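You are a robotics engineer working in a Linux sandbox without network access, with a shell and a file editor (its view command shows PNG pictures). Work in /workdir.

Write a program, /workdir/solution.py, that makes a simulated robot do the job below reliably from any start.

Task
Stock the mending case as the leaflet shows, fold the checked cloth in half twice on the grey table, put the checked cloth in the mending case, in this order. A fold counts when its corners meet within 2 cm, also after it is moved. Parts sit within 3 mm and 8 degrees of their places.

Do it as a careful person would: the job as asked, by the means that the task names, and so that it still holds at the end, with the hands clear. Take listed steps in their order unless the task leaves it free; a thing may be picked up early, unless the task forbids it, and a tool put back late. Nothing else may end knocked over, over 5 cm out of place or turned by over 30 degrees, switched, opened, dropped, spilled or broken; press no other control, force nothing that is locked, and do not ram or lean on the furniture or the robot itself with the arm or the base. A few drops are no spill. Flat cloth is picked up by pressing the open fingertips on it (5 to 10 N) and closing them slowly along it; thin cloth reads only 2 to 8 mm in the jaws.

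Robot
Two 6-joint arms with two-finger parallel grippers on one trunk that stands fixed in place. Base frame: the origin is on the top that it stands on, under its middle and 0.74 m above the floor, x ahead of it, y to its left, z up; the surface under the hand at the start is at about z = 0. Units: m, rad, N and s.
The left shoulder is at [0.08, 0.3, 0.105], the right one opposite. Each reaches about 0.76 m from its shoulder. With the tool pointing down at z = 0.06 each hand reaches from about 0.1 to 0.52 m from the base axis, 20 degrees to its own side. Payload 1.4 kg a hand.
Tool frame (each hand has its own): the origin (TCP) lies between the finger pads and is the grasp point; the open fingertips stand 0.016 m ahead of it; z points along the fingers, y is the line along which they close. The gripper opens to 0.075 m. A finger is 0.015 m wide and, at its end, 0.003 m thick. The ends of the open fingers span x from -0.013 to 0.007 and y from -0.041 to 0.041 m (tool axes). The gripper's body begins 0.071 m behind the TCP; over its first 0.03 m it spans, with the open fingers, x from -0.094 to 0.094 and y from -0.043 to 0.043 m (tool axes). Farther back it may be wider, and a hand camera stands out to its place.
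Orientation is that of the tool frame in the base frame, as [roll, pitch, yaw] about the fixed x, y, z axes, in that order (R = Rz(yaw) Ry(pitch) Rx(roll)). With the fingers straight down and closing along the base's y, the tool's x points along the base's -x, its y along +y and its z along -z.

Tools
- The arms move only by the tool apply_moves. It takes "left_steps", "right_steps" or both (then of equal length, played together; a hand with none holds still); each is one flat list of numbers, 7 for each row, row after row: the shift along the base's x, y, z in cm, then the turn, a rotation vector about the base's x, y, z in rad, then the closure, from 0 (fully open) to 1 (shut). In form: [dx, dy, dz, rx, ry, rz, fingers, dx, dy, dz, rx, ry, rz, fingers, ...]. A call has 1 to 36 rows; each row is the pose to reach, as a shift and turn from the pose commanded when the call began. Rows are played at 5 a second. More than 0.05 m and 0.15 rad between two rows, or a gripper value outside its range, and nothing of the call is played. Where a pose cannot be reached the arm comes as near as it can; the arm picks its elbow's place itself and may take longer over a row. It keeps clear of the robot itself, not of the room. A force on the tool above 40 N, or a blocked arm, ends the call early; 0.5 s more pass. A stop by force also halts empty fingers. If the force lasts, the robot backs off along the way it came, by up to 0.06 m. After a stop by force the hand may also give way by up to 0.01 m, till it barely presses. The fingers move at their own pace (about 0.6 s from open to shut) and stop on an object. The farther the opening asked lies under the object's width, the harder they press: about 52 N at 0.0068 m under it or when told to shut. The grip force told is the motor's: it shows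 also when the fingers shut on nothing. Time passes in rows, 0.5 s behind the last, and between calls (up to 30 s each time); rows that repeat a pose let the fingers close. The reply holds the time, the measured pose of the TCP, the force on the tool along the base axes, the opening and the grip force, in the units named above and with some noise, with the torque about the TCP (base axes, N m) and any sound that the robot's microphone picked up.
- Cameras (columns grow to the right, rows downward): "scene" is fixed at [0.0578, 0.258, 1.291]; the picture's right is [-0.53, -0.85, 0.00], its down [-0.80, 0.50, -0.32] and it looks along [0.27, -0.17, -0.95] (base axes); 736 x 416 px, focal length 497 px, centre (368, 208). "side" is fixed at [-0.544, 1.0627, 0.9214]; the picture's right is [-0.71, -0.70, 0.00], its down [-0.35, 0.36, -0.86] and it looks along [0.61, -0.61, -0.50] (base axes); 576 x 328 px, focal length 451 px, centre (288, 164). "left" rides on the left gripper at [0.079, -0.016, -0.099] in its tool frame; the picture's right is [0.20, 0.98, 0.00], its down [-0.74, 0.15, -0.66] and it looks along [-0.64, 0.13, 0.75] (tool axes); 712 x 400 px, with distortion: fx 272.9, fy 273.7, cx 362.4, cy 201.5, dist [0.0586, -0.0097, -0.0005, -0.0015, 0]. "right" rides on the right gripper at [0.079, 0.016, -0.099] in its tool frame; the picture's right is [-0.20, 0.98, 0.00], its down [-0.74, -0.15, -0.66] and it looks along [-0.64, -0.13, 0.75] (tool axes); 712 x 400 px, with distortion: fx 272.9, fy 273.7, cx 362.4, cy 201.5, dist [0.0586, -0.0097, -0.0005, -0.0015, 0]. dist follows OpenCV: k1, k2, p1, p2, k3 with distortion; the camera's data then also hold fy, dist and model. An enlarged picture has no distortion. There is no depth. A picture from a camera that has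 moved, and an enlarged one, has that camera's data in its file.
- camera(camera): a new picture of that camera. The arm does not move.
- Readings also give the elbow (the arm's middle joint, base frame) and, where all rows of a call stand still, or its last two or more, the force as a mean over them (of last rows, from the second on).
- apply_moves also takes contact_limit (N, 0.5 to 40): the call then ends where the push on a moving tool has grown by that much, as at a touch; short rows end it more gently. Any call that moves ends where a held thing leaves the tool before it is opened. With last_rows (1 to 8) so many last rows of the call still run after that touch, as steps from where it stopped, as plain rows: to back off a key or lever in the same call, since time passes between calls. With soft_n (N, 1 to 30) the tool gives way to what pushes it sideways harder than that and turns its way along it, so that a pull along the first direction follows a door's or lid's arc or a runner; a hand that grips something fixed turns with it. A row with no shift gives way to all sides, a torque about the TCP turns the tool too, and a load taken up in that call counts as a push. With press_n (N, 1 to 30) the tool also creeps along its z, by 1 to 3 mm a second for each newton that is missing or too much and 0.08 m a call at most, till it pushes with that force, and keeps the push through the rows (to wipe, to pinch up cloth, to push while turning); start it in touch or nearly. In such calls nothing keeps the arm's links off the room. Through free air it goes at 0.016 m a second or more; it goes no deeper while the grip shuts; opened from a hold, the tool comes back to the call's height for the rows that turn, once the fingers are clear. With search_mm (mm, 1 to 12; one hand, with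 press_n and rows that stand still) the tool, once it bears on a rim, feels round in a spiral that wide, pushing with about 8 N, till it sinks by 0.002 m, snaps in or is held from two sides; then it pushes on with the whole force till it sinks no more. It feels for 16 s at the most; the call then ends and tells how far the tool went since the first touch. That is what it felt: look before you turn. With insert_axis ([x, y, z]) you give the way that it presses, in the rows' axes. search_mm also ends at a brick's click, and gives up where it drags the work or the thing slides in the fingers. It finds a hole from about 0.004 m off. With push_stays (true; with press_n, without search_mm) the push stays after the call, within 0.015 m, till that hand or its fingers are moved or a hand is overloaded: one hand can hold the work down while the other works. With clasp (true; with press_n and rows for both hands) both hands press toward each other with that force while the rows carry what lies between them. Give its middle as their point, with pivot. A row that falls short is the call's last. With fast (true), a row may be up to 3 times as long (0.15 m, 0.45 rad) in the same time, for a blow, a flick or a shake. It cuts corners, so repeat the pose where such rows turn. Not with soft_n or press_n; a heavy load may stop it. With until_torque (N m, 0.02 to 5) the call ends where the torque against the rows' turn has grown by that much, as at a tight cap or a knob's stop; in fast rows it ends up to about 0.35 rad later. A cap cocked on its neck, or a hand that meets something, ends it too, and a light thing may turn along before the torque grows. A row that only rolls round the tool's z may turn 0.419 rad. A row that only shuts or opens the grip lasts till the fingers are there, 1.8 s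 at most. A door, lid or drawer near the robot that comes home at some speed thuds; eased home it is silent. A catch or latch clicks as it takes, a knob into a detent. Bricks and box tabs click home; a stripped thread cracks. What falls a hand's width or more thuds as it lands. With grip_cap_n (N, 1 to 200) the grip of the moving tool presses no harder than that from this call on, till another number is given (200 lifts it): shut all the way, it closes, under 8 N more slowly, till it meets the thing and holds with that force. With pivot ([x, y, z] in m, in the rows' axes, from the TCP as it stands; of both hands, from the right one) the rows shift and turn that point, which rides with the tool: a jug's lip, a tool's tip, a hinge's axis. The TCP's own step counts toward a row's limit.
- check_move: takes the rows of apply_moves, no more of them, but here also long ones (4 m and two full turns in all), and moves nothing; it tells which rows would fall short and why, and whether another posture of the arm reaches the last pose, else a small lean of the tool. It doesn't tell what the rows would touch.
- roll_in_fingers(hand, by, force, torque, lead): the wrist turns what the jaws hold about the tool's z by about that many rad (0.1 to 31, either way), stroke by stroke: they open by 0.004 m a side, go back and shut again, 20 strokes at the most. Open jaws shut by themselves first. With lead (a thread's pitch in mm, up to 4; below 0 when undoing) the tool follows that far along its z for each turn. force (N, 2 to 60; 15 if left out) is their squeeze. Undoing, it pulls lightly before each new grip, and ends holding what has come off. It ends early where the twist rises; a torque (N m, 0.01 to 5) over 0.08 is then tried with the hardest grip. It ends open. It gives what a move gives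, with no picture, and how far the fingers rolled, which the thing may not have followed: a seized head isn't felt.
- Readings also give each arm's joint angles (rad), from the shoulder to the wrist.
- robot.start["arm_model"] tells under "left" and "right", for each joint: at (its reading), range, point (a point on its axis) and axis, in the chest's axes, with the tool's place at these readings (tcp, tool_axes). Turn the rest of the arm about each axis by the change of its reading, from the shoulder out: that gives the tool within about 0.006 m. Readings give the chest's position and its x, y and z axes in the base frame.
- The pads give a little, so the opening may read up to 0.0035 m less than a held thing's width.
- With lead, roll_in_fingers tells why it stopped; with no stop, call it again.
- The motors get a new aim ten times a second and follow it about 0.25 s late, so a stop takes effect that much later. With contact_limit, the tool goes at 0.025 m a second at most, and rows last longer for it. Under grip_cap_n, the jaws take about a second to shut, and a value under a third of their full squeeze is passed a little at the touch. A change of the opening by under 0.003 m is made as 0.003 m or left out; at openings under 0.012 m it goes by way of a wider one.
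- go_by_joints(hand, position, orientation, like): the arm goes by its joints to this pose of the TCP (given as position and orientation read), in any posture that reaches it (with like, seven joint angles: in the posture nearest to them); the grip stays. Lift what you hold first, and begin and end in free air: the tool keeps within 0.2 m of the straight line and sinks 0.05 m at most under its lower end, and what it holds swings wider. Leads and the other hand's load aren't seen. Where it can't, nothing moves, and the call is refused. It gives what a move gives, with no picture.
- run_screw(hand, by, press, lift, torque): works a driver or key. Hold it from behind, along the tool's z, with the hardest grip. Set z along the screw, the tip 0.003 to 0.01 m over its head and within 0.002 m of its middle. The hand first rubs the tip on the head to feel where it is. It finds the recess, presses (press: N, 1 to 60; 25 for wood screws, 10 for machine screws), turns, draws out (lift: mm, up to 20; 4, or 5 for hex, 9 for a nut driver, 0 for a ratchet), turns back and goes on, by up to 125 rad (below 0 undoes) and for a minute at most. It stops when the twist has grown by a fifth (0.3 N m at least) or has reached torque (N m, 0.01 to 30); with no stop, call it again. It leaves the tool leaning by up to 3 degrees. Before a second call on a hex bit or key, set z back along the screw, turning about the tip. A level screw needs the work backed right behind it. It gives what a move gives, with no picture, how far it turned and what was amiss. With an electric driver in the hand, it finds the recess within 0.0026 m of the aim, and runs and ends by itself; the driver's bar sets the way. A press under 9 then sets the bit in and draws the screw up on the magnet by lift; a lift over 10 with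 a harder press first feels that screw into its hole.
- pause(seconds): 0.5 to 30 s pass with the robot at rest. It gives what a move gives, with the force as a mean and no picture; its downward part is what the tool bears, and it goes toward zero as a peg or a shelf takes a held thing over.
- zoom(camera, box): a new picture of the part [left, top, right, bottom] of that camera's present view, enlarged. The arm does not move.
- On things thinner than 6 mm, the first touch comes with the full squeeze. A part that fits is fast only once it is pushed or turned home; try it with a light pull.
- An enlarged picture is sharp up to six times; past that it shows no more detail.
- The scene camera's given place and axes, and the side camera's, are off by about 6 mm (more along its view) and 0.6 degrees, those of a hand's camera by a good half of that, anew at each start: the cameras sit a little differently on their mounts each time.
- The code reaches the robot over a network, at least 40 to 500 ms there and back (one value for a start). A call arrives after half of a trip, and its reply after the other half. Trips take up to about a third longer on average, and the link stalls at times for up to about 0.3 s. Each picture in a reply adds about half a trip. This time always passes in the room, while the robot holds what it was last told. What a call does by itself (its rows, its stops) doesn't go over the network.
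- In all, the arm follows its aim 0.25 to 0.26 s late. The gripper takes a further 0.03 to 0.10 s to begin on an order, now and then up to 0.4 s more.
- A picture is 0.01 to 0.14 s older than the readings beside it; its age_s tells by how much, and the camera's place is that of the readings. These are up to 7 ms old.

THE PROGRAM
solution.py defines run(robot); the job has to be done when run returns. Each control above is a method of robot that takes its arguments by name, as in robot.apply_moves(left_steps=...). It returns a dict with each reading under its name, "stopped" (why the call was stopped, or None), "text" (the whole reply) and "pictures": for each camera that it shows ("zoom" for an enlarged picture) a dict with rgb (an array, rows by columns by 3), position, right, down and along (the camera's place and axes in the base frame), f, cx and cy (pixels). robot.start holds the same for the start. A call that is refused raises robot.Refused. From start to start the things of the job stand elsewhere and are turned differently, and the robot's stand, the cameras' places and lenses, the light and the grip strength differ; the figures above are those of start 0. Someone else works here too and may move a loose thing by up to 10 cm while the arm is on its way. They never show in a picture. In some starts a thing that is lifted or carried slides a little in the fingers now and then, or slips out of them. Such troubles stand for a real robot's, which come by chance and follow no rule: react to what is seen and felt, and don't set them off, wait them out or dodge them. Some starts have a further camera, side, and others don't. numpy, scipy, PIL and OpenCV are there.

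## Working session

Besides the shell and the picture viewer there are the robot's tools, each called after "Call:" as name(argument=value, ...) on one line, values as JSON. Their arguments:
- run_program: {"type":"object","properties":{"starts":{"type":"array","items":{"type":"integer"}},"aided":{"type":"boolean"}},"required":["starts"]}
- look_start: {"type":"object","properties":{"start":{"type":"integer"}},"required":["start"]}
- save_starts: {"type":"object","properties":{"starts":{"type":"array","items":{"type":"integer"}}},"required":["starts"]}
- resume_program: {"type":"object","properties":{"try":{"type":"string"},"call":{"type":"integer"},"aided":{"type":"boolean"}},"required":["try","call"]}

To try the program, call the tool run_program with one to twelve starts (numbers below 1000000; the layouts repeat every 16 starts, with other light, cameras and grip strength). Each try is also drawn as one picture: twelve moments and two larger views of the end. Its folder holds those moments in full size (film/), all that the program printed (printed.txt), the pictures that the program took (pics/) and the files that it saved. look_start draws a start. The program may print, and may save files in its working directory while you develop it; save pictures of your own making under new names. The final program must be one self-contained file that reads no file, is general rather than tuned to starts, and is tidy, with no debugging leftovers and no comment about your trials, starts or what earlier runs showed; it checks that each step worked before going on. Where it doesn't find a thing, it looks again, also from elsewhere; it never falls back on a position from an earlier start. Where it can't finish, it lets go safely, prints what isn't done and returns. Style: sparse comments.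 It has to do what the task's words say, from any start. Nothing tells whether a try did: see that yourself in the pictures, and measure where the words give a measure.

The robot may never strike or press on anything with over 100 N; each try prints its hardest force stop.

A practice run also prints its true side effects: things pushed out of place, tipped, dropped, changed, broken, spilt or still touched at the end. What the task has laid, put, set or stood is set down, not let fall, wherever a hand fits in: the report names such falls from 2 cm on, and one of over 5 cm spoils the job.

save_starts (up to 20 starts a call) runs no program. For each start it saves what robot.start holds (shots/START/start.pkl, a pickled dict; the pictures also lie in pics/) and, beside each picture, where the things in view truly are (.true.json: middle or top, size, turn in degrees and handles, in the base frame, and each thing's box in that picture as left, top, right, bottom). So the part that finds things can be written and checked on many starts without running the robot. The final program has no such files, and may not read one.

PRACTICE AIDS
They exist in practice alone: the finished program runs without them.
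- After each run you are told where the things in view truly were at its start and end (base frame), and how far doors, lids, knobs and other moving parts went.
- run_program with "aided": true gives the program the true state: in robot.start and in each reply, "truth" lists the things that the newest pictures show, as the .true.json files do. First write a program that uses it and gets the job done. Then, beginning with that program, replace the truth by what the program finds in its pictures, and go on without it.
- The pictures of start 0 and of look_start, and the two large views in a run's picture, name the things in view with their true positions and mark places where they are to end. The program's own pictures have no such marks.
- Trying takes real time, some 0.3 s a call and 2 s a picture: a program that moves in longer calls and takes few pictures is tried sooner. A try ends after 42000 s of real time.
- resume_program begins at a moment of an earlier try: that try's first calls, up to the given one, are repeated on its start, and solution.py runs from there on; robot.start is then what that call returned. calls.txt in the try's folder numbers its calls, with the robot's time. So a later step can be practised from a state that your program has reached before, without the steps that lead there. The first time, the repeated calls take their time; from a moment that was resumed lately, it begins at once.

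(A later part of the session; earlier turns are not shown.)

Call:
run_program(starts=[6,9,13,29,2,0], aided=true)

```text
start 6: the program ran to its end; ended at 179 s after 103 calls; force stops 0; side effects: none; picture: runs/040_start6/film.png
truly, at the start (base frame, m): cotton spool middle [0.381, -0.362, 0.017], turned -148.0 degrees; cotton spool middle [0.199, -0.219, 0.017], turned 176.0 degrees; cotton spool middle [0.358, -0.48, 0.017], turned -150.0 degrees; cotton spool middle [0.137, -0.377, 0.017], turned 28.0 degrees; cotton spool middle [0.444, -0.449, 0.017], turned 179.0 degrees; pin pot middle [0.237, -0.303, 0.013], turned 19.0 degrees; thimble middle [0.129, -0.243, 0.011], turned -41.0 degrees; needle tube middle [0.496, -0.3, 0.031], turned -67.0 degrees; tape measure middle [0.555, -0.318, 0.008], turned -37.0 degrees; checked cloth middle [0.4, 0.235, 0.001], its own corners [[0.222, 0.401, 0.002], [0.237, 0.067, 0.001], [0.569, 0.076, 0.001], [0.554, 0.409, 0.001]], 100% lying open; grey table top [0.348, 0.08, 0.0], turned -90.0 degrees; mending case top [0.441, -0.142, 0.005], turned -90.0 degrees; mending case middle [0.398, -0.142, 0.017], turned -90.0 degrees; mending kit leaflet middle [0.666, 0.253, 0.143], turned -89.0 degrees
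truly, at the end (base frame, m): cotton spool middle [0.381, -0.362, 0.017], turned -148.0 degrees; cotton spool middle [0.199, -0.219, 0.017], turned 176.0 degrees; cotton spool middle [0.358, -0.48, 0.017], turned -150.0 degrees; cotton spool middle [0.137, -0.377, 0.017], turned 28.0 degrees; cotton spool middle [0.444, -0.449, 0.017], turned 179.0 degrees; pin pot middle [0.237, -0.303, 0.013], turned 19.0 degrees; needle tube middle [0.496, -0.3, 0.031], turned -67.0 degrees; tape measure middle [0.555, -0.318, 0.008], turned -37.0 degrees; checked cloth middle [0.28, 0.163, 0.002], its own corners [[0.093, 0.141, 0.002], [0.407, 0.032, 0.001], [0.401, 0.034, 0.003], [0.097, 0.153, 0.005]], 52% lying open; grey table top [0.348, 0.08, 0.0], turned -90.0 degrees; mending case top [0.441, -0.142, 0.005], turned -90.0 degrees; mending case middle [0.398, -0.142, 0.017], turned -90.0 degrees

start 9: the program ran to its end; ended at 183 s after 89 calls; force stops 0; side effects: none; picture: runs/040_start9/film.png
truly, at the start (base frame, m): cotton spool middle [0.367, -0.557, 0.017], turned -92.0 degrees; cotton spool middle [0.422, -0.606, 0.017], turned 103.0 degrees; cotton spool middle [0.454, -0.67, 0.017], turned 170.0 degrees; cotton spool middle [0.14, -0.508, 0.017], turned 2.0 degrees; cotton spool middle [0.188, -0.489, 0.017], turned 12.0 degrees; pin pot middle [0.661, -0.443, 0.013], turned 84.0 degrees; thimble middle [0.395, -0.515, 0.011], turned 91.0 degrees; needle tube middle [0.45, -0.559, 0.031], turned -173.0 degrees; tape measure middle [0.298, -0.525, 0.008], turned -175.0 degrees; checked cloth middle [0.336, 0.042, 0.001], its own corners [[0.105, 0.118, 0.002], [0.256, -0.179, 0.001], [0.555, -0.034, 0.001], [0.404, 0.264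, 0.001]], 100% lying open; grey table top [0.348, -0.12, 0.0], turned -90.0 degrees; mending case top [0.441, -0.342, 0.005], turned -90.0 degrees; mending kit leaflet middle [0.66, 0.069, 0.143], turned -92.0 degrees; mending case middle [0.398, -0.342, 0.017], turned -90.0 degrees
truly, at the end (base frame, m): cotton spool middle [0.367, -0.557, 0.017], turned -92.0 degrees; cotton spool middle [0.422, -0.606, 0.017], turned 103.0 degrees; cotton spool middle [0.454, -0.67, 0.017], turned 170.0 degrees; cotton spool middle [0.14, -0.508, 0.017], turned 2.0 degrees; cotton spool middle [0.188, -0.489, 0.017], turned 12.0 degrees; pin pot middle [0.661, -0.443, 0.013], turned 84.0 degrees; thimble middle [0.395, -0.515, 0.011], turned 91.0 degrees; needle tube middle [0.45, -0.559, 0.031], turned -173.0 degrees; tape measure middle [0.298, -0.525, 0.008], turned -175.0 degrees; checked cloth middle [0.31, 0.003, 0.002], its own corners [[0.124, -0.009, 0.002], [0.435, -0.126, 0.001], [0.424, -0.136, 0.004], [0.124, -0.007, 0.007]], 53% lying open; grey table top [0.348, -0.12, 0.0], turned -90.0 degrees; mending case top [0.441, -0.342, 0.005], turned -90.0 degrees; mending kit leaflet middle [0.66, 0.069, 0.143], turned -92.0 degrees; mending case middle [0.398, -0.342, 0.017], turned -90.0 degrees

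start 13: the program ran to its end; ended at 180 s after 93 calls; force stops 0; side effects: none; picture: runs/040_start13/film.png
truly, at the start (base frame, m): cotton spool middle [0.056, -0.473, 0.017], turned -27.0 degrees; cotton spool middle [0.288, -0.62, 0.017], turned 107.0 degrees; cotton spool middle [0.468, -0.498, 0.017], turned 150.0 degrees; cotton spool middle [0.14, -0.47, 0.017], turned 128.0 degrees; cotton spool middle [0.198, -0.545, 0.017], turned -156.0 degrees; pin pot middle [0.396, -0.567, 0.013], turned 113.0 degrees; thimble middle [0.585, -0.343, 0.011], turned 150.0 degrees; needle tube middle [0.487, -0.581, 0.031], turned -117.0 degrees; tape measure middle [0.256, -0.475, 0.008], turned 70.0 degrees; checked cloth middle [0.334, 0.066, 0.001], its own corners [[0.168, 0.244, 0.002], [0.159, -0.089, 0.001], [0.491, -0.105, 0.001], [0.5, 0.229, 0.001]], 100% lying open; grey table top [0.298, -0.07, 0.0], turned -90.0 degrees; mending case top [0.391, -0.292, 0.005], turned -90.0 degrees; mending kit leaflet middle [0.613, 0.055, 0.143], turned -87.0 degrees
truly, at the end (base frame, m): cotton spool middle [0.056, -0.473, 0.017], turned -27.0 degrees; cotton spool middle [0.288, -0.62, 0.017], turned 107.0 degrees; cotton spool middle [0.468, -0.498, 0.017], turned 150.0 degrees; cotton spool middle [0.198, -0.545, 0.017], turned -156.0 degrees; pin pot middle [0.396, -0.567, 0.013], turned 113.0 degrees; thimble middle [0.585, -0.343, 0.011], turned 150.0 degrees; needle tube middle [0.487, -0.581, 0.031], turned -117.0 degrees; tape measure middle [0.256, -0.475, 0.008], turned 70.0 degrees; checked cloth middle [0.295, 0.019, 0.003], its own corners [[0.109, 0.005, 0.002], [0.421, -0.11, 0.001], [0.407, -0.119, 0.003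], [0.109, 0.008, 0.005]], 52% lying open; grey table top [0.298, -0.07, 0.0], turned -90.0 degrees; mending case top [0.391, -0.292, 0.005], turned -90.0 degrees; mending case middle [0.348, -0.292, 0.017], turned -90.0 degrees; mending kit leaflet middle [0.613, 0.055, 0.143], turned -87.0 degrees

start 29: the program ran to its end; ended at 200 s after 105 calls; force stops 0; side effects: none; picture: runs/040_start29/film.png
truly, at the start (base frame, m): cotton spool middle [0.056, -0.473, 0.017], turned -27.0 degrees; cotton spool middle [0.288, -0.62, 0.017], turned 107.0 degrees; cotton spool middle [0.468, -0.498, 0.017], turned 150.0 degrees; cotton spool middle [0.14, -0.47, 0.017], turned 128.0 degrees; cotton spool middle [0.198, -0.545, 0.017], turned -156.0 degrees; pin pot middle [0.396, -0.567, 0.013], turned 113.0 degrees; thimble middle [0.585, -0.343, 0.011], turned 150.0 degrees; needle tube middle [0.487, -0.581, 0.031], turned -117.0 degrees; tape measure middle [0.256, -0.475, 0.008], turned 70.0 degrees; checked cloth middle [0.334, 0.066, 0.001], its own corners [[0.168, 0.244, 0.002], [0.159, -0.089, 0.001], [0.491, -0.105, 0.001], [0.5, 0.229, 0.001]], 100% lying open; grey table top [0.298, -0.07, 0.0], turned -90.0 degrees; mending case top [0.391, -0.292, 0.005], turned -90.0 degrees; mending kit leaflet middle [0.613, 0.055, 0.143], turned -87.0 degrees
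truly, at the end (base frame, m): cotton spool middle [0.056, -0.473, 0.017], turned -27.0 degrees; cotton spool middle [0.288, -0.62, 0.017], turned 107.0 degrees; cotton spool middle [0.468, -0.498, 0.017], turned 150.0 degrees; cotton spool middle [0.14, -0.47, 0.017], turned 128.0 degrees; cotton spool middle [0.198, -0.545, 0.017], turned -156.0 degrees; pin pot middle [0.396, -0.567, 0.013], turned 113.0 degrees; thimble middle [0.585, -0.343, 0.011], turned 150.0 degrees; needle tube middle [0.487, -0.581, 0.031], turned -117.0 degrees; tape measure middle [0.256, -0.475, 0.008], turned 70.0 degrees; checked cloth middle [0.298, 0.021, 0.002], its own corners [[0.112, 0.01, 0.002], [0.418, -0.114, 0.001], [0.408, -0.118, 0.004], [0.113, 0.016, 0.008]], 52% lying open; grey table top [0.298, -0.07, 0.0], turned -90.0 degrees; mending case top [0.391, -0.292, 0.005], turned -90.0 degrees; mending case middle [0.348, -0.292, 0.017], turned -90.0 degrees; mending kit leaflet middle [0.613, 0.055, 0.143], turned -87.0 degrees

start 2: the program ran to its end; ended at 288 s after 175 calls; force stops 0; side effects: none; picture: runs/040_start2/film.png
truly, at the start (base frame, m): cotton spool middle [0.306, -0.59, 0.017], turned 42.0 degrees; cotton spool middle [0.118, -0.582, 0.017], turned -128.0 degrees; cotton spool middle [0.396, -0.587, 0.017], turned -150.0 degrees; cotton spool middle [-0.015, -0.398, 0.017], turned 23.0 degrees; cotton spool middle [0.114, -0.524, 0.017], turned 66.0 degrees; pin pot middle [0.403, -0.642, 0.013], turned 72.0 degrees; thimble middle [0.24, -0.616, 0.011], turned 137.0 degrees; needle tube middle [0.537, -0.478, 0.031], turned -17.0 degrees; tape measure middle [0.127, -0.659, 0.008], turned 171.0 degrees;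 checked cloth middle [0.277, -0.04, 0.001], its own corners [[0.059, 0.07, 0.002], [0.166, -0.246, 0.001], [0.483, -0.146, 0.001], [0.377, 0.17, 0.001]], 100% lying open; grey table top [0.298, -0.17, 0.0], turned -90.0 degrees; mending case top [0.391, -0.392, 0.005], turned -90.0 degrees; mending case middle [0.348, -0.392, 0.017], turned -90.0 degrees; mending kit leaflet middle [0.613, -0.023, 0.143], turned -88.0 degrees
truly, at the end (base frame, m): cotton spool middle [0.306, -0.59, 0.017], turned 42.0 degrees; cotton spool middle [0.118, -0.582, 0.017], turned -128.0 degrees; cotton spool middle [0.396, -0.587, 0.017], turned -150.0 degrees; cotton spool middle [-0.015, -0.398, 0.017], turned 23.0 degrees; cotton spool middle [0.114, -0.524, 0.017], turned 66.0 degrees; pin pot middle [0.403, -0.642, 0.013], turned 72.0 degrees; thimble middle [0.24, -0.616, 0.011], turned 137.0 degrees; needle tube middle [0.537, -0.478, 0.031], turned -17.0 degrees; tape measure middle [0.127, -0.659, 0.008], turned 171.0 degrees; checked cloth middle [0.295, -0.016, 0.003], its own corners [[0.111, -0.025, 0.001], [0.417, -0.148, 0.001], [0.404, -0.155, 0.002], [0.109, -0.022, 0.008]], 52% lying open; grey table top [0.298, -0.17, 0.0], turned -90.0 degrees; mending case top [0.391, -0.392, 0.005], turned -90.0 degrees; mending case middle [0.348, -0.392, 0.017], turned -90.0 degrees; mending kit leaflet middle [0.613, -0.023, 0.143], turned -88.0 degrees

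start 0: the program ran to its end; ended at 407 s after 190 calls; force stops 0; side effects: none; picture: runs/040_start0/film.png
truly, at the start (base frame, m): cotton spool middle [0.608, -0.289, 0.017], turned -85.0 degrees; cotton spool middle [0.57, -0.341, 0.017], turned -99.0 degrees; cotton spool middle [0.171, -0.197, 0.017], turned 55.0 degrees; cotton spool middle [0.337, -0.315, 0.017], turned 88.0 degrees; cotton spool middle [0.617, -0.213, 0.017], turned -111.0 degrees; pin pot middle [0.293, -0.381, 0.013], turned 149.0 degrees; thimble middle [0.333, -0.47, 0.011], turned -112.0 degrees; needle tube middle [0.398, -0.299, 0.031], turned 33.0 degrees; tape measure middle [0.475, -0.467, 0.008], turned -158.0 degrees; checked cloth middle [0.386, 0.232, 0.001], its own corners [[0.227, 0.417, 0.002], [0.205, 0.084, 0.001], [0.536, 0.055, 0.001], [0.559, 0.388, 0.001]], 100% lying open; grey table top [0.348, 0.08, 0.0], turned -90.0 degrees; mending case top [0.441, -0.142, 0.005], turned -90.0 degrees; mending case middle [0.398, -0.142, 0.017], turned -90.0 degrees; mending kit leaflet middle [0.647, 0.203, 0.143], turned -90.0 degrees
truly, at the end (base frame, m): cotton spool middle [0.608, -0.289, 0.017], turned -85.0 degrees; cotton spool middle [0.57, -0.341, 0.017], turned -99.0 degrees; cotton spool middle [0.171, -0.197, 0.017], turned 55.0 degrees; cotton spool middle [0.337, -0.315, 0.017], turned 88.0 degrees; cotton spool middle [0.617, -0.213, 0.017], turned -111.0 degrees; pin pot middle [0.293, -0.381, 0.013], turned 149.0 degrees; thimble middle [0.333, -0.47, 0.011], turned -112.0 degrees; needle tube middle [0.398, -0.299, 0.031], turned 33.0 degrees; tape measure middle [0.475, -0.467, 0.008], turned -158.0 degrees; checked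 cloth middle [0.3, 0.16, 0.003], its own corners [[0.115, 0.149, 0.002], [0.419, 0.026, 0.001], [0.411, 0.025, 0.003], [0.118, 0.157, 0.005]], 50% lying open; grey table top [0.348, 0.08, 0.0], turned -90.0 degrees; mending case top [0.441, -0.142, 0.005], turned -90.0 degrees; mending case middle [0.398, -0.142, 0.017], turned -90.0 degrees
```

```bash
cd /workdir && cp runs/040_start2/state_rig.pkl rigs/2.pkl; cp runs/040_start0/state_rig.pkl rigs/0.pkl; ./cg 040 "sheet|CRASH|guess|found|slide" | cut -c1-200 | head -70
```

```text
== 0
slide [0.3 0.1698 0. ] 0.0938 [0. 0.115 0. ] [-0. -0.115 -0. ] expect sheet [300. 170.] 1.57 [341. 347.] 0.92
guess [0.29 0.3713 0. ] [0.29 0.0283 0. ] gaps 2.4 1.9
found [0.3279 0.3828 0. ] [0.3156 0.0399 0. ]
sheet [396. 214.] 0.12 [166. 339.] 0.92 | 03:8,2 z2,5 12:-4,6 z1,3 | max 8 0.018 0.5
slide [0.3 0.1598 0. ] 1.0864 [0.0252 0.1142 0. ] expect sheet [300. 160.] 1.21 [166. 339.] 0.92
sheet [307. 161.] 1.17 [163. 342.] 0.92 | 03:3,8 z2,5 12:-8,-1 z1,3 | max 9 0.018 0.5
CRASH Trouble('the cloth is out of reach') [('run', 2053), ('fold', 1921)]
== 2
slide [0.3 0.01 0. ] -0.3098 [0. 0.115 0. ] [-0. -0.115 -0. ] expect sheet [300. 10.] 0.00 [348. 340.] 0.92
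sheet [298. 4.] 0.06 [342. 339.] 0.93 | 114,142,2 134,-188,1 465,-171,1 442,160,1 | max 0 0.003 1.0
guess [0.29 0.2073 0. ] [0.29 -0.1273 0. ] gaps 2.8 2.5
found [0.3186 0.222 0. ] [0.3183 -0.1125 0. ]
sheet [391. 51.] 0.06 [168. 334.] 0.93 | 03:3,3 z2,7 12:-12,8 z1,2 | max 14 0.016 0.52
slide [0.3 0. 0. ] 1.1493 [0.041 0.1346 0. ] expect sheet [300. 0.] 1.21 [168. 334.] 0.93
sheet [302. 7.] 1.15 [170. 334.] 0.93 | 03:-2,3 z1,8 12:-13,-7 z1,2 | max 14 0.018 0.52
CRASH Trouble('the cloth is out of reach') [('run', 2053), ('fold', 1921)]
== 6
slide [0.3 0.168 0. ] -0.01 [0. 0.115 0. ] [-0. -0.115 -0. ] expect sheet [300. 168.] 0.00 [348. 339.] 0.92
sheet [308. 173.] 0.00 [342. 343.] 0.92 | 141,339,2 151,6,1 483,12,1 468,345,1 | max 0 0.003 1.0
guess [0.29 0.3689 0. ] [0.29 0.0272 0. ] gaps 2.5 2.2
found [0.324 0.3756 0. ] [0.3201 0.034 0. ]
sheet [383. 189.] 1.56 [354. 180.] 0.90 | 03:12,0 z2,5 12:-1,6 z1,3 | max 12 0.017 0.51
slide [0.3 0.158 0. ] 1.2258 [0.0571 0.1412 0. ] expect sheet [274. 163.] 2.78 [354. 180.] 0.90
sheet [281. 159.] 1.18 [175. 352.] 0.86 | 03:4,12 z2,5 12:-6,2 z1,3 | max 13 0.017 0.52
CRASH Trouble('the cloth is out of reach') [('run', 2053), ('fold', 1921)]
== 9
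slide [0.3 0.01 0. ] -0.4422 [0. 0.115 0. ] [-0. -0.115 -0. ] expect sheet [300. 10.] 0.00 [348. 341.] 0.92
guess [0.29 0.2097 0. ] [0.29 -0.1297 0. ] gaps 2.7 2.7
found [0.3074 0.2169 0. ] [0.3249 -0.122 0. ]
sheet [385. 51.] 0.15 [174. 335.] 0.92 | 03:2,1 z2,7 12:-14,4 z1,4 | max 14 0.017 0.53
slide [0.3 0. 0. ] 1.0575 [0.0124 0.136 0. ] expect sheet [300. 0.] 1.21 [174. 335.] 0.92
sheet [303. 7.] 1.17 [175. 335.] 0.92 | 03:0,2 z2,7 12:-11,-10 z1,4 | max 15 0.017 0.53
CRASH Trouble('the cloth is out of reach') [('run', 2053), ('fold', 1921)]
== 13
slide [0.3 0.01 0. ] 0.0493 [0. 0.115 0. ] [-0. -0.115 -0. ] expect sheet [300. 10.] 1.57 [339. 345.] 0.93
sheet [306. 20.] 1.54 [340. 341.] 0.92 | 135,205,2 130,-128,1 463,-136,1 459,197,1 | max 0 0.007 1.0
guess [0.29 0.2087 0. ] [0.29 -0.1287 0. ] gaps 2.8 2.8
found [0.3116 0.2182 0. ] [0.3218 -0.1189 0. ]
sheet [389. 51.] 0.13 [171. 339.] 0.92 | 03:2,2 z2,5 12:-16,7 z1,3 | max 17 0.017 0.52
slide [0.3 0. 0. ] 1.077 [-0.0043 0.135 0. ] expect sheet [300. 0.] 1.21 [171. 339.] 0.92
sheet [304. 7.] 1.17 [170. 339.] 0.91 | 03:0,3 z2,5 12:-14,-9 z1,3 | max 16 0.018 0.52
CRASH Trouble('the cloth is out of reach') [('run', 2053), ('fold', 1921)]
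== 29
slide [0.3 0.0274 0. ] 0.0502 [0. 0.115 0. ] [-0. -0.115 -0. ] expect sheet [300. 27.] 1.57 [339. 345.] 0.93
guess [0.29 0.2254 0. ] [0.29 -0.1107 0. ] gaps 2.3 2.1
found [0.3097 0.2368 0. ] [0.3164 -0.0991 0. ]
sheet [380. 74.] 0.17 [170. 337.] 0.93 | 03:6,3 z2,8 12:-9,5 z1,4 | max 10 0.017 0.52
slide [0.3 0.0174 0. ] 1.0406 [0.0176 0.1383 0. ] expect sheet [300. 17.] 1.21 [170. 337.] 0.93
sheet [301. 29.] 1.17 [172. 337.] 0.93 | 03:1,6 z2,8 12:-10,-4 z1,4 | max 11 0.017 0.52
CRASH Trouble('the cloth is out of reach') [('run', 2053), ('fold', 1921)]
```

```bash
cd /workdir && ./cg 040 "corner|GAP|held|hem" | sed 's/corner //; s/aim_at_near_end/aim/' | tr '\n' ';' | sed 's/==/\n==/g'; cat > t45.py <<'E'
from devlib import *
np.set_printoptions(precision=2)
for n in (13,0):
    f=state(f'040_start{n}/state_fold1.pkl'); rig=f.rig
    for ang in (-.4,-.3,-.2):
        F=Fold(rig,Sheet(pose(f.beside+[.3,.155,0],rot(ang*Z)),[.338,.17]),2)
        for a in rig.arms: print(n,ang,a.side,backward(a.root,np.array([F.tool(a,0,h) for h in (0,.04)])).ravel())
E
echo; python3 t45.py
```

```text
== 0;l pinch 3:0,-3,1;r pinch 2:-0,3,1;GAP 0.7 2.6;l pinch 3:0,-6,1;GAP 0.0 2.6;l pinch 3:-0,-4,1;GAP 2.4 2.6;l aim 0:-3,-4,2;r aim 1:3,1,1;held l3:9,-2,13 r2:11,-0,14 gaps 2.4 1.9;l take_hem 0:10,-4,1 3:1,-3,9;r take_hem 1:25,3,1 2:-1,10,11;hem | 03:-9,1 z1,9 12:-26,7 z1,11 | max 28 0.015 0.54;GAP 1.7 1.7;l aim 0:-3,-4,2;r aim 1:1,4,1;held l3:12,-1,10 r2:3,2,4 gaps 1.7 1.7;
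== 2;l pinch 3:1,-3,1;r pinch 2:-4,-1,1;GAP 2.8 2.5;l aim 0:0,-2,2;r aim 1:-2,-4,1;held l3:9,2,12 r2:18,2,15 gaps 2.8 2.5;l take_hem 0:13,-2,1 3:3,-2,14;r take_hem 1:22,-0,1 2:-4,2,10;hem | 03:-10,0 z1,14 12:-26,3 z1,10 | max 27 0.015 0.55;GAP 1.7 1.7;l aim 0:1,-3,2;r aim 1:-4,-2,1;held l3:13,1,1 r2:10,3,3 gaps 1.7 1.7;
== 6;l pinch 3:0,-6,1;r pinch 2:0,2,1;GAP 2.5 2.5;l aim 0:-2,-4,2;r aim 1:2,1,1;held l3:9,-1,14 r2:12,-1,13 gaps 2.5 2.2;l take_hem 0:13,-6,2 3:-0,-7,13;r take_hem 1:34,-2,1 2:6,7,12;hem | 03:-13,-2 z2,13 12:-28,9 z1,12 | max 31 0.016 0.55;GAP 1.8 1.5;l aim 0:-2,-3,2;r aim 1:0,2,1;held l3:7,-1,2 r2:10,1,6 gaps 1.5 1.5;
== 9;l pinch 3:1,-3,1;r pinch 2:-1,3,1;GAP 2.7 2.7;l aim 0:1,-2,2;r aim 1:1,0,1;held l3:9,2,13 r2:11,0,13 gaps 2.7 2.7;l take_hem 0:8,-3,1 3:3,-2,13;r take_hem 1:27,4,1 2:-2,7,11;hem | 03:-5,1 z1,13 12:-29,3 z1,11 | max 30 0.016 0.55;GAP 1.5 1.5;l aim 0:1,-4,2;r aim 1:-1,2,1;held l3:12,2,1 r2:10,1,4 gaps 1.5 1.5;
== 13;l pinch 3:-1,-3,1;r pinch 2:-1,1,1;GAP 2.8 2.8;l aim 0:-1,-2,2;r aim 1:0,-1,1;held l3:9,1,13 r2:15,-1,15 gaps 2.8 2.8;l take_hem 0:8,-2,1 3:4,-2,14;r take_hem 1:24,3,1 2:-1,5,11;hem | 03:-4,0 z1,14 12:-25,2 z1,11 | max 27 0.015 0.55;GAP 1.6 1.6;l aim 0:-1,-3,2;r aim 1:-1,1,1;held l3:12,1,1 r2:9,-0,5 gaps 1.6 1.6;
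== 29;l pinch 3:1,-4,1;r pinch 2:-1,2,1;GAP 0.0 2.1;l pinch 3:1,-4,1;GAP 0.8 2.1;l pinch 3:-1,-3,1;GAP 2.3 2.1;l aim 0:-3,-1,2;r aim 1:0,-1,1;held l3:10,-1,8 r2:14,1,15 gaps 2.3 2.1;l take_hem 0:5,-1,1 3:1,-0,14;r take_hem 1:22,3,1 2:-3,7,11;hem | 03:-4,1 z1,14 12:-25,4 z1,11 | max 27 0.015 0.55;GAP 1.7 2.0;l aim 0:-2,-2,2;r aim 1:-1,0,1;held l3:15,-1,1 r2:6,1,6 gaps 1.7 2.0;
13 -0.4 left [-0.49  1.07 -0.85 -0.25  0.62  1.46 -0.49  1.16 -1.17 -0.01  0.62  1.46]
13 -0.4 right [ 0.35  0.34  0.37 -1.15 -0.44 -0.72  0.35  0.28  0.28 -1.   -0.44 -0.72]
13 -0.3 left [-0.46  0.95 -0.63 -0.41  0.61  1.38 -0.46  0.96 -0.8  -0.24  0.61  1.38]
13 -0.3 right [ 0.36  0.41  0.25 -1.07 -0.48 -0.81  0.36  0.36  0.16 -0.93 -0.48 -0.81]
13 -0.2 left [-0.43  0.86 -0.45 -0.54  0.6   1.29 -0.43  0.84 -0.59 -0.39  0.6   1.29]
13 -0.2 right [ 0.38  0.5   0.13 -0.99 -0.51 -0.89  0.38  0.45  0.03 -0.84 -0.51 -0.89]
0 -0.4 left [-0.22  0.82 -0.43 -0.25  0.61  1.79 -0.22  0.81 -0.57 -0.1   0.61  1.79]
0 -0.4 right [ 0.67  0.6  -0.01 -1.14 -0.29 -0.42  0.67  0.55 -0.11 -1.   -0.29 -0.42]
0 -0.3 left [-0.18  0.77 -0.33 -0.33  0.62  1.72 -0.18  0.75 -0.46 -0.19  0.62  1.72]
0 -0.3 right [ 0.66  0.68 -0.16 -1.05 -0.34 -0.51  0.66  0.65 -0.26 -0.91 -0.34 -0.51]
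0 -0.2 left [-0.14  0.71 -0.23 -0.41  0.62  1.64 -0.14  0.68 -0.35 -0.27  0.62  1.64]
0 -0.2 right [ 0.66  0.78 -0.33 -0.95 -0.39 -0.61  0.66  0.75 -0.45 -0.8  -0.39 -0.61]
```

```bash
cd /workdir && cat src/4_parts.py src/6_stock.py
```

```text
# --------------------------------------------------------------- the parts

NEAR, FAR, FLANK = range(3)
ALWAYS, TOP_SEEN, TOP_HIDDEN, FOOT_SEEN = range(4)


class Shape:
    """A round part: its outline and coloured patches as a camera sees them (sizes given in mm)."""

    def __init__(self, radius, height, width, reach, arcs, flanks, patches):
        self.radius, self.height, self.width, self.reach = np.array([radius, height, width, reach]) / 1e3
        rows = [(r, z, share, kind, when, 0, step) for r, z, kind, when, step in arcs
                for share in np.linspace(-.88, .88, 4 + int(r))]
        rows += [(r, z, side, FLANK, ALWAYS, (r1 - r0) / (z1 - z0), 0) for r0, z0, r1, z1 in flanks
                 for r, z in np.linspace([r0, z0], [r1, z1], 3 + int((z1 - z0) / 3)) for side in (1, -1)]
        self.edge = np.array(rows) / [1e3, 1e3, 1, 1, 1, 1, 1]
        self.args = arcs, flanks, patches  #D
        self.colours = [colour for colour, *_ in patches]
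        self.patch = np.array([(r / 1e3, z / 1e3, share, kind, when, 0, i)
                               for i, (_, r, heights, kind, when) in enumerate(patches)
                               for z in heights for share in (-.55, 0, .55)])

    def lay_out(self, rows, foot, axis, eye):
        """Points, tangents and visibility of rows for each guess of foot and axis."""
        foot, axis = foot[:, None], axis[:, None]
        r, z, share, kind, when, slope = rows.T[:6]
        above = ((eye - foot) * axis).sum(-1)
        aside = eye - foot - above[..., None] * axis
        limit = np.arccos(np.minimum(r / norm(aside), 1))
        angle = np.where(kind == FAR, PI + share * (PI - limit), share * limit)[..., None]
        facing = unit(aside)
        sideways = np.cross(axis, facing)
        cosine, sine = np.cos(angle), np.sin(angle)
        out = cosine * facing + sine * sideways
        tangents = np.where((kind == FLANK)[:, None], axis + slope[:, None] * out,
                            cosine * sideways - sine * facing)
        top = above > self.height + .1 * norm(aside)
        shown = ((when == ALWAYS) | (when == TOP_SEEN) & top | (when == TOP_HIDDEN) & ~top
                 | (when == FOOT_SEEN) & (above < 0))
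        return foot + r[:, None] * out + z[:, None] * axis, tangents, shown


def spool(thread):
    return Shape(12.6, 34, 24.5, 14,
                 [(12.25, 33.85, FAR, TOP_SEEN, 0), (11.95, 33.9, NEAR, TOP_SEEN, 1),
                  (12, 33.9, NEAR, TOP_HIDDEN, 0), (3.3, 34, NEAR, TOP_SEEN, 1), (3.3, 34, FAR, TOP_SEEN, 1),
                  (12.5, 31.7, NEAR, ALWAYS, -1), (11.4, 2.9, NEAR, ALWAYS, 1),
                  (12.6, 1.9, NEAR, ALWAYS, 0), (12.2, 0, FAR, FOOT_SEEN, 0)],
                 [(11.6, 6, 11.7, 26)],
                 [(thread, 11.7, (7, 14, 21), NEAR, ALWAYS), ('white', 8.5, (34,), FAR, TOP_SEEN)])


SHAPES = {thread: spool(thread) for thread in THREADS}
SHAPES['pin pot'] = Shape(
    14.6, 26, 29, 12,
    [(14.5, 25.3, FAR, TOP_SEEN, 0), (13.55, 26.1, NEAR, TOP_SEEN, 1), (13.6, 26, NEAR, TOP_HIDDEN, 0),
     (14.55, 18.15, NEAR, ALWAYS, 0), (13.85, 1, NEAR, ALWAYS, 0), (13.5, .3, FAR, FOOT_SEEN, 0)],
    [(13.95, 3, 14.05, 14), (14.6, 20, 14.6, 24)],
    [('red', 14.5, (22,), NEAR, ALWAYS), ('red', 10, (26,), FAR, TOP_SEEN),
     ('clear', 14, (5, 11), NEAR, ALWAYS)])
SHAPES['tape measure'] = Shape(
    18, 16, 36, 8.5,
    [(17.75, 15.6, FAR, TOP_SEEN, 0), (16.85, 16.1, NEAR, TOP_SEEN, 1), (17.2, 16, NEAR, TOP_HIDDEN, 0),
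     (17.75, .9, NEAR, ALWAYS, 0), (17.5, .3, FAR, FOOT_SEEN, 0)],
    [(17.95, 2, 17.95, 14)],
    [('yellow', 18, (4, 11), NEAR, ALWAYS), ('yellow', 13, (16,), FAR, TOP_SEEN)])
SHAPES['thimble'] = Shape(
    9.1, 22, 17, 12,
    [(9, .3, NEAR, ALWAYS, 0), (9, .2, FAR, FOOT_SEEN, 0), (5, 22.3, FAR, TOP_SEEN, 0),
     (4.95, 22.3, NEAR, ALWAYS, 0)],
    [(8.65, 4, 8.2, 15)],
    [('gold', 8.3, (4, 10, 16), NEAR, ALWAYS), ('gold', 3, (22,), FAR, TOP_SEEN)])
SHAPES['needle tube'] = Shape(
    8.1, 61.5, 16, 30,
    [(6.5, 61.6, FAR, TOP_SEEN, 0), (6.55, 61.6, NEAR, TOP_SEEN, 1), (6.6, 61.6, NEAR, TOP_HIDDEN, 0),
     (8, 42.15, NEAR, ALWAYS, -1), (7.6, 0, NEAR, ALWAYS, 0), (7.45, 0, FAR, FOOT_SEEN, 0)],
    [(7.85, 3, 8, 40), (8.05, 45, 8.05, 58)],
    [('green', 7.9, (6, 17, 28, 38), NEAR, ALWAYS), ('clear', 8, (49, 56), NEAR, ALWAYS)])


class Part:
    """A part with the middle of its foot and its axis."""

    def __init__(self, name, foot, axis=Z, merit=1.):
        self.name, self.shape, self.foot, self.axis, self.merit = name, SHAPES[name], foot, axis, merit
        self.known = False
    def __repr__(self): return f'{self.name}{np.round(self.foot * 1000, 1)}{np.round(self.axis, 2)}{self.merit:.2f}'  #D

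    @property
    def middle(self):
        return self.foot + self.axis * self.shape.height / 2

    def moved(self, frame):
        return Part(self.name, apply(frame, self.foot), frame[:3, :3] @ self.axis, self.merit)

    def distance(self, points):
        return rod_distance(points, self.foot, self.axis, self.shape.radius, self.shape.height)

    def balls(self):
        """Small balls round the part's side."""
        side = unit(np.cross(self.axis, X if abs(self.axis[0]) < .7 else Y))
        rim = ring(0 * Z, self.shape.radius - .002, 8)[0][:, :2] @ [side, np.cross(self.axis, side)]
        return np.array([[*self.foot + self.axis * height + out, .002] for out in rim
                         for height in np.linspace(.002, self.shape.height - .002, 3)])

    def hides(self, points, eye):
        rays = points[:, None] + unit(eye - points)[:, None] * np.arange(0, .13, .003)[:, None]
        return self.distance(rays).min(1) < .002

    def outline(self, eye):
        points, tangents, shown = self.shape.lay_out(self.shape.edge, self.foot[None], self.axis[None], eye)
        return points[0], tangents[0], shown[0]


def colour_merit(view, shape, feet, axes):
    points, _, shown = shape.lay_out(shape.patch, feet, axes, view.eye)
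    pixels = view.project(points)
    merit = 1.
    for i, colour in enumerate(shape.colours):
        group = shape.patch[:, 6] == i
        share = (lookup(view.colour(colour) * view.free, pixels[:, group])).mean(1)
        merit = merit * np.where(shown[:, group].any(1), .3 + .7 * share if i else share, .85)
    return merit


def part_merit(view, shape, feet, axes):
    points, tangents, shown = shape.lay_out(shape.edge[::2], feet, axes, view.eye)
    agreement, in_view = alignment(view, points, tangents)
    outline = (agreement * (shown & in_view)).sum(1) / shown.sum(1)
    return outline * np.sqrt(colour_merit(view, shape, feet, axes))


def best_guess(view, name, feet, axes):
    axes = np.broadcast_to(axes, feet.shape)
    merit = part_merit(view, SHAPES[name], feet, axes)
    best = merit.argmax()
    return Part(name, feet[best], axes[best], merit[best])


def find_standing(view, name, spots, tries=12):
    """Upright parts of this kind near any of the spots on the table."""
    shape = SHAPES[name]
    spots = spots[view.shows(view.project(spots + shape.height / 2 * Z))]
    if not len(spots):
        return []
    merit = colour_merit(view, shape, spots, np.broadcast_to(Z, spots.shape))
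    if name in THREADS:
        light = np.log(view.soft.mean(2) + 10)
        tops = spots + shape.height * Z
        rim = lookup(light, view.project(tops[:, None] + ring(0 * Z, .008, 6)[0]))
        merit *= np.clip(.15 + 4 * (rim.min(1) - lookup(light, view.project(tops))), .05, 1)
    found = []
    while len(found) < tries and merit.max() > .03:
        spot = spots[merit.argmax()]
        merit[norm(spots - spot) < .012] = 0
        found.append(best_guess(view, name, spot + grid(span(.005, .001), span(.005, .001), [0]), Z))
    return [part for part in found if part.merit > .2]


def fit_part(view, part, depth_doubt, tilt_doubt, reach=.002):
    """The part fitted to its edges, with the share of them that fit as its merit."""
    ray = unit(part.middle - view.eye)

    def changed(change):
        axis = unit(part.axis + np.cross(change[3:], part.axis))
        return Part(part.name, part.middle + change[:3] - axis * part.shape.height / 2, axis)

    change = np.zeros(6)
    for reach in (reach, .0015, .0008, .0005):
        points, tangents, shown = changed(change).outline(view.eye)
        steps = np.outer(part.shape.edge[:, 6], np.ones(3))
        found, pixels, across = view.edges(points[shown], tangents[shown], reach, steps[shown])
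        noise = max(.5, reach * view.scale(part.middle) / 4)
        used = np.flatnonzero(shown)[found]

        def misses(change):
            miss = ((view.project(changed(change).outline(view.eye)[0][used]) - pixels) * across).sum(1)
            return np.r_[np.sign(miss) * np.sqrt(np.log1p((miss / noise) ** 2)),
                         change[:3] / .02, change[:3] @ ray / depth_doubt, change[3:] / tilt_doubt]
        fit = least_squares(misses, change, x_scale=[.001] * 3 + [.03] * 3, max_nfev=15)
        change = fit.x
    fitted = changed(change)
    fitted.merit = (abs(fit.fun[:-7]) < 1.2).sum() / max(view.shows(view.project(points[shown])).sum(), .6 * shown.sum())
    return fitted


def distinct(parts):
    """The best of the guesses that share a place."""
    kept = []
    for part in sorted(parts, key=lambda part: -part.merit):
        if all(norm(part.middle - other.middle) > .017 for other in kept):
            kept.append(part)
    return kept


# ---------------------------------------------------------------- stocking

ORDER = ('pin pot', 'tape measure', 'thimble', 'needle tube', 'teal', 'orange', 'pink', 'grey', 'brown')
PINCH = np.array([0, 0, .009])


def around(part, spare):
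    return part.middle + grid(*[[-1, 1]] * 3) * (abs(part.axis) * part.shape.height / 2 + part.shape.radius * .7 + spare)


class Stocker:
    """Finds the parts and sets them into the case with the right hand."""

    def __init__(self, rig):
        self.rig, self.room, self.arm = rig, rig.room, rig.right
        self.spots = self.room.free_spots(.003)
        self.unseen = np.ones(len(self.spots))
        self.searches = self.failures = 0

    def detect(self, view, spots, names=ORDER):
        view = view.reduced(2500 / np.median(view.scale(spots))) if len(spots) else view
        return distinct([part for name in names for part in find_standing(view, name, spots, 5)])

    def note(self, view, within=np.inf):
        """Add what is new in the view to the room."""
        near = (norm(self.spots - view.eye) < within) & view.shows(view.project(self.spots + .02 * Z))
        self.unseen[near] *= .2
        for part in self.detect(view, self.spots[near]):
            if part.merit > .42 and not any(old.distance(part.middle) < .012 or old.hides(part.middle[None], view.eye)
                                            for old in self.room.parts):
                self.room.parts.append(part)
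                dev('noted', part)  #D

    def search(self):
        """Look where least has been seen, in turn with the scene camera and with the hand."""
        arm = self.arm
        interest = self.unseen * np.exp(-(norm(self.spots - apply(self.room.case, [.1, -.18, 0])) / .45) ** 4)
        sample = self.rig.random.choice(self.spots, 300, p=interest / interest.sum())
        if self.searches % 3 == 0:
            arm.stand_aside(sample)
            for x in (-.08, .25):
                self.note(self.rig.look(apply(self.room.case, [x, -.16, 0] + grid([-.19, .19], [-.22, .22], [0]))))
        else:
            tools = np.concatenate([arm.viewpoints(spot, (.24, .34), 25, .03) for spot in sample[:30]])
            tools = tools[tools[:, 2, 3] > .11]
            covered = arm.sees(tools, sample) & (norm(sample - place(tools @ arm.mount)[:, None]) < .4)
            arm.go_to_any(tools[np.argsort(-covered.sum(1))])
            self.note(arm.look(), .5)
        self.searches += 1

    def inspect(self, part):
        """Name a part from a close and slanting view, or strike it off."""
        arm = self.arm
        tools = arm.viewpoints(part.middle, (.19, .3), 600)
        tools = tools[tools[:, 2, 3] > .1]
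        eyes = place(tools @ arm.mount)
        steepness = np.maximum(unit(eyes - part.middle)[:, 2] - .8, 0)
        arm.go_to_any(tools[np.argsort(arm.effort(tools) + 40 * steepness - 6 * self.room.in_sight(part, eyes))])
        self.room.parts.remove(part)
        found = self.detect(arm.look(around(part, .025)), part.foot * [1, 1, 0] + grid(span(.018, .003), span(.018, .003), [0]))
        dev('inspected', part, found)  #D
        if found and found[0].merit > .5:
            for old in self.room.parts:
                old.known &= old.name != found[0].name
            self.room.parts[:] = [old for old in self.room.parts if norm(old.middle - found[0].middle) > .017]
            self.room.parts.append(found[0])
            found[0].known = True

    def find(self, name):
        def likelihood(part):
            return part.merit + (part.name == name) + 2 * (part.name in THREADS and name in THREADS or part.name == name)

        last_search = self.searches + 9
        for _ in range(40):
            for part in self.room.parts:
                if part.known and part.name == name:
                    return part
            doubtful = [part for part in self.room.parts if not part.known and likelihood(part) > 2]
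            if doubtful:
                self.inspect(max(doubtful, key=likelihood))
            elif self.searches < last_search:
                self.search()
        raise Trouble('it was not found')

    def seat(self, name, mouth=False):
        x, y, top, bottom = SEATS[name]
        return apply(self.room.case, [x, y, top if mouth else bottom])

    def holds(self, part, leans, spare, without=None):
        """Tool poses that hold an upright part, with their leans and costs, the cheapest first."""
        arm = self.arm
        turns, leans = grid(span(2, .1), leans).T
        matrices = hand_down(heading(arm.outward(part.foot)) + turns, leans)
        tools = pose(part.foot + (part.shape.reach + TIP - PINCH[2]) * Z - matrices @ PINCH, matrices)
        room = np.min([arm.clearance(each, part.shape.width + spare, without=without)
                       for each in (tools, backed(tools, .025), backed(tools, .05), shifted(tools, .04 * Z))], 0)
        costs = 2 * abs(leans - .1) + .4 * abs(turns) + .02 / np.clip(room, 1e-4, .012)
        order = [i for i in np.argsort(costs) if room[i] > .001]
        return tools[order], leans[order], costs[order]

    def choose_grasp(self, part):
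        """A grasp and its opening; if possible one in which the part can go straight to its seat."""
        all_leans = np.arange(-.5, .81, .1)
        _, leans, costs = self.holds(Part(part.name, self.seat(part.name)), all_leans, .008, part)
        seat_costs = dict(zip(leans[::-1], costs[::-1]))
        options = [(cost + seat_costs.get(lean, 50) + .02 / spare, tool, spare)
                   for spare in (.028, .016) for tool, lean, cost in zip(*self.holds(part, all_leans, spare, part))]
        if not options:
            raise Trouble('it cannot be reached')
        cost, tool, spare = min(options, key=lambda option: option[0] + self.failures * self.rig.random.uniform(0, 4))
        dev('grasp', cost, backward(self.arm.root, tool), 'lean', np.arccos(-tool[2, 2]), spare)  #D
        return tool, part.shape.width + spare

    def sight(self, part, reach):
        """The upright part as the hand camera sees it now; it is struck off if it has gone."""
        view = self.arm.look(around(part, reach + .006))
        rough = view.reduced(2500 / view.scale(part.middle))
        guess = best_guess(rough, part.name, part.foot + grid(span(reach, .002), span(reach, .002), span(.006, .006)), part.axis)
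        guess = best_guess(rough, part.name, guess.foot + grid(*[span(.004, .001)] * 3), part.axis)
        fitted = fit_part(view, guess, .005, .002) if guess.merit > .2 else guess
        dev('sighted', part, guess, fitted)  #D
        if fitted.merit < .35:
            self.room.parts.remove(part)
            self.lose(part)
            raise Trouble('it is no longer where it was')
        shift, part.foot = fitted.foot - part.foot, fitted.foot
        return shift

    def pick(self, part):
        arm = self.arm
        grasp, opening = self.choose_grasp(part)
        arm.set_opening(opening)
        arm.travel(backed(grasp, .05))
        self.note(arm.look(), .28)
        grasp = shifted(grasp, self.sight(part, .016))
        if arm.clearance([grasp], without=part)[0] < -.004:
            raise Trouble('something is in the way')
        arm.glide(backed(grasp, .045))
        arm.settle(grasp, .01)
        for _ in range(3):
            grasp = shifted(grasp, self.sight(part, .008))
            miss = apply(inverse(grasp) @ arm.tool, PINCH) - PINCH
            dev('grasp miss', miss * 1000)  #D
            if (abs(miss) < .002).all():
                break
            arm.settle(shifted(arm.goal, -grasp[:3, :3] @ miss))
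        arm.set_opening(part.shape.width - .002, 5, grip_cap_n=25)
        arm.set_opening(0, 1)
        if abs(arm.gap - part.shape.width + .001) > .005:
            raise Trouble('the fingers did not close on it')
        self.room.parts.remove(part)
        arm.held = part.moved(inverse(arm.tool))
        arm.held.foot[1] = 0
        self.check_hold()
        arm.glide(shifted(arm.goal, .022 * Z), .008)

    def check_hold(self):
        """Measure how the part sits in the fingers."""
        arm, held = self.arm, self.arm.held
        if arm.gap < held.shape.width - .006:
            raise Trouble('it slipped out of the fingers')
        view = arm.look(around(held.moved(arm.tool), .008))
        fitted = fit_part(view, held.moved(arm.tool), 3e-5, .001)
        if fitted.merit < .62:
            dev('not as held', fitted.moved(inverse(arm.tool)))  #D
            slides = grid(span(.012, .0015), span(.6, .075), span(.018, .0015))
            axes = rot(slides * Y) @ held.axis
            feet = held.middle + slides * [1, 0, 1] - axes * held.shape.height / 2
            guess = best_guess(view.reduced(2000 / view.scale(fitted.middle)), held.name, apply(arm.tool, feet),
                               axes @ arm.tool[:3, :3].T)
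            slid = max((fit_part(view, each, .0003, .02) for each in (fitted, guess)), key=lambda part: part.merit)
            if slid.merit > fitted.merit + .12:
                fitted = slid
        dev('held', fitted.moved(inverse(arm.tool)), level=1 if norm(fitted.foot - held.moved(arm.tool).foot) > .0004 else 2)  #D
        if fitted.merit < .3:
            raise Trouble('it is not seen in the fingers')
        arm.held = fitted.moved(inverse(arm.tool))

    def see_case(self, last):
        """The case's frame as the arm has it in its present posture."""
        arm = self.arm
        view, held = arm.look(), [arm.held.moved(arm.tool)] if arm.held else []
        for doubt in (.002, .005) if last is not self.room.case else (.004, .0015):
            camera = fit_case(view, last, doubt, self.room.parts + held)
            if camera is not None:
                return view.frame @ inverse(camera)
        dev('NO CASE FIT')  #D
        return last

    def held_in_case(self, case):
        """The held part in the case's frame, and that frame seen anew."""
        self.check_hold()
        case = self.see_case(case)
        part = self.arm.held.moved(inverse(case) @ self.arm.tool)
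        dev('in case', part, 'off', (part.foot - SEATS[part.name][:3]) * 1000, 'drift', (apply(case, SEATS[part.name][:3]) - self.seat(part.name, True)) * 1000)  #D
        return part, case

    def standing_poses(self, foot):
        """Tool poses that stand the held part there, the best first, and the room round them."""
        arm, held = self.arm, self.arm.held
        turns = span(2, .1)
        matrices = hand_down(heading(arm.outward(foot)) + turns, np.arctan2(-held.axis[0], -held.axis[2]))
        tools = pose(foot - matrices @ held.foot, matrices)
        room = np.min([arm.clearance(each, held.shape.width + .008)
                       for each in (tools, backed(tools, .025), backed(tools, .05), shifted(tools, .04 * Z))], 0)
        order = [i for i in np.argsort(.4 * abs(turns) + .02 / np.clip(room, 1e-4, .012)) if room[i] > -.001]
        return tools[order], room[order]

    def insert(self):
        arm, name = self.arm, self.arm.held.name
        x, y, top, bottom = SEATS[name]
        arm.go_to_any(shifted(self.standing_poses(self.seat(name))[0], (top - bottom + .016) * Z))
        part, case = self.held_in_case(self.room.case)
        for _ in range(3):
            upright = rot(case[:3, :3] @ np.cross(part.axis, Z))
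            hover = pose(apply(case, [x, y, top + .004]), upright) @ pose(-apply(case, part.foot)) @ arm.tool
            if arm.clearance([hover, shifted(hover, (bottom - top - .004) * Z)]).min() < -.003:
                raise Trouble('it has turned in the fingers')
            arm.settle(hover)
            part, case = self.held_in_case(case)
            if part.axis[2] > np.cos(.035):
                break
        hover = shifted(hover, case[:3, :3] @ ([x, y, top + .003] - part.foot))
        for attempt in range(12):
            arm.settle(hover)
            arm.quiver(line(hover, shifted(hover, -.0085 * Z), rows=10), 1.15)
            part, case = self.held_in_case(case)
            if part.foot[2] < top - .003:
                break
            if part.axis[2] < np.cos(.12) or norm(part.foot - [x, y, top]) > .008:
                raise Trouble('it has slid in the fingers')
            eye = apply(inverse(case), place(arm.tool @ arm.mount))
            on_rim = eye + (part.foot - eye) * (top - .0003 - eye[2]) / (part.foot[2] - eye[2])
            scatter = rot(2.4 * attempt * Z) @ X * .0005 * np.sqrt(max(attempt - 1, 0))
            hover = shifted(hover, case[:3, :3] @ flat([x, y, top] - on_rim + scatter) * .8)
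            dev('on rim', (on_rim - [x, y, top]) * 1000)  #D
        else:
            raise Trouble('it does not go in')
        dev('PECKS', name, attempt + 1)  #D
        for _ in range(3):
            arm.quiver(line(arm.goal, shifted(arm.goal, (bottom - .004 - part.foot[2]) * Z), .002, rows=6), 1.1)
            part, case = self.held_in_case(case)
            if part.foot[2] < bottom + .0015:
                break
        arm.glide(shifted(arm.goal, (arm.tool[2, 3] - arm.goal[2, 3]) * Z))
        self.check_seat(self.release(), case)

    def check_seat(self, part, case):
        case = self.see_case(case)
        view = self.arm.look(around(part, .008))
        view.frame = self.room.case @ inverse(case) @ view.frame
        seen = fit_part(view, Part(part.name, self.seat(part.name)), .0001, .02)
        dev('SEATED', seen, (seen.foot - self.seat(part.name)) * 1000)  #D
        if seen.merit < .4 or norm(seen.foot - self.seat(part.name)) > .0017 or seen.axis[2] < np.cos(.1):
            raise Trouble('it does not sit in its place')
        part.foot, part.axis = self.seat(part.name), Z

    def release(self):
        arm, part = self.arm, self.arm.held.moved(self.arm.tool)
        arm.held, part.known = None, True
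        self.room.parts.append(part)
        arm.set_opening(part.shape.width + .01, 3)
        arm.withdraw()
        if norm(place(arm.goal) - place(arm.tool)) > .009:
            arm.retake_aim()
        return part

    def set_aside(self):
        """Stand the held part on a free spot within easy reach, to take it anew."""
        arm, room = self.arm, self.room
        spots = self.spots[(self.unseen < .3) & (apply(inverse(room.case), self.spots)[:, 1] < .06)]
        spots = np.vstack([spots[::23], apply(room.case, TRAY_MIDDLE + grid(span(.06, .03), span(.06, .03), [0]))])
        ease = (np.minimum(room.distance(spots + .03 * Z), .06) - .5 * abs(norm(spots - flat(place(arm.root))) - .3)
                - .1 * norm(spots - place(arm.tool)) + room.on_table(spots, .05))
        for spot in spots[np.argsort(-ease)[:150:5]]:
            tools, clear = self.standing_poses(spot)
            if len(tools) and clear[0] > .002:
                dev('ASIDE', spot)  #D
                arm.go_to_any(shifted(tools, .02 * Z))
                self.check_hold()
                height = arm.held.moved(arm.tool).balls()[:, 2].min() - .002 - spot[2]
                arm.quiver(line(arm.goal, shifted(arm.tool, -(height + .003) * Z), .002), 1)
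                return self.release()
        raise Trouble('there is no room to set it down')

    def recover(self):
        """Get the hand free and empty after a step that did not work."""
        arm = self.arm
        if norm(place(arm.goal) - place(arm.tool)) > .009 or arm.aim is arm.read_pose:
            arm.retake_aim()
        if arm.held is not None and arm.gap > .006:
            arm.glide(arm.raised(arm.goal, .03), .008)
            with suppress(Trouble):
                self.check_hold()
            self.set_aside()
            return
        if arm.held is not None:
            self.lose(arm.held.moved(arm.tool))
            arm.held = None
        if arm.tool[2, 3] < .07:
            arm.set_opening(min(arm.gap + .012, OPEN))
            arm.withdraw()

    def lose(self, part):
        dev('LOST', part)  #D
        self.unseen[norm(self.spots - part.foot) < .13], self.searches = 1, 0

    def stock(self, name):
        for self.failures in range(7):
            try:
                if self.failures:
                    self.recover()
                self.pick(self.find(name))
                return self.insert()
            except Trouble as trouble:
                reason = str(trouble)
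                dev('TROUBLE', name, reason)  #D
        raise Trouble(f'{name}: {reason}')

    def stock_all(self):
        while len(self.room.parts) < len(ORDER) and self.searches < 5:
            self.search()
        for name in ORDER:
            save_state(self, self.rig, name[:4].strip())  #D
            self.stock(name)
```

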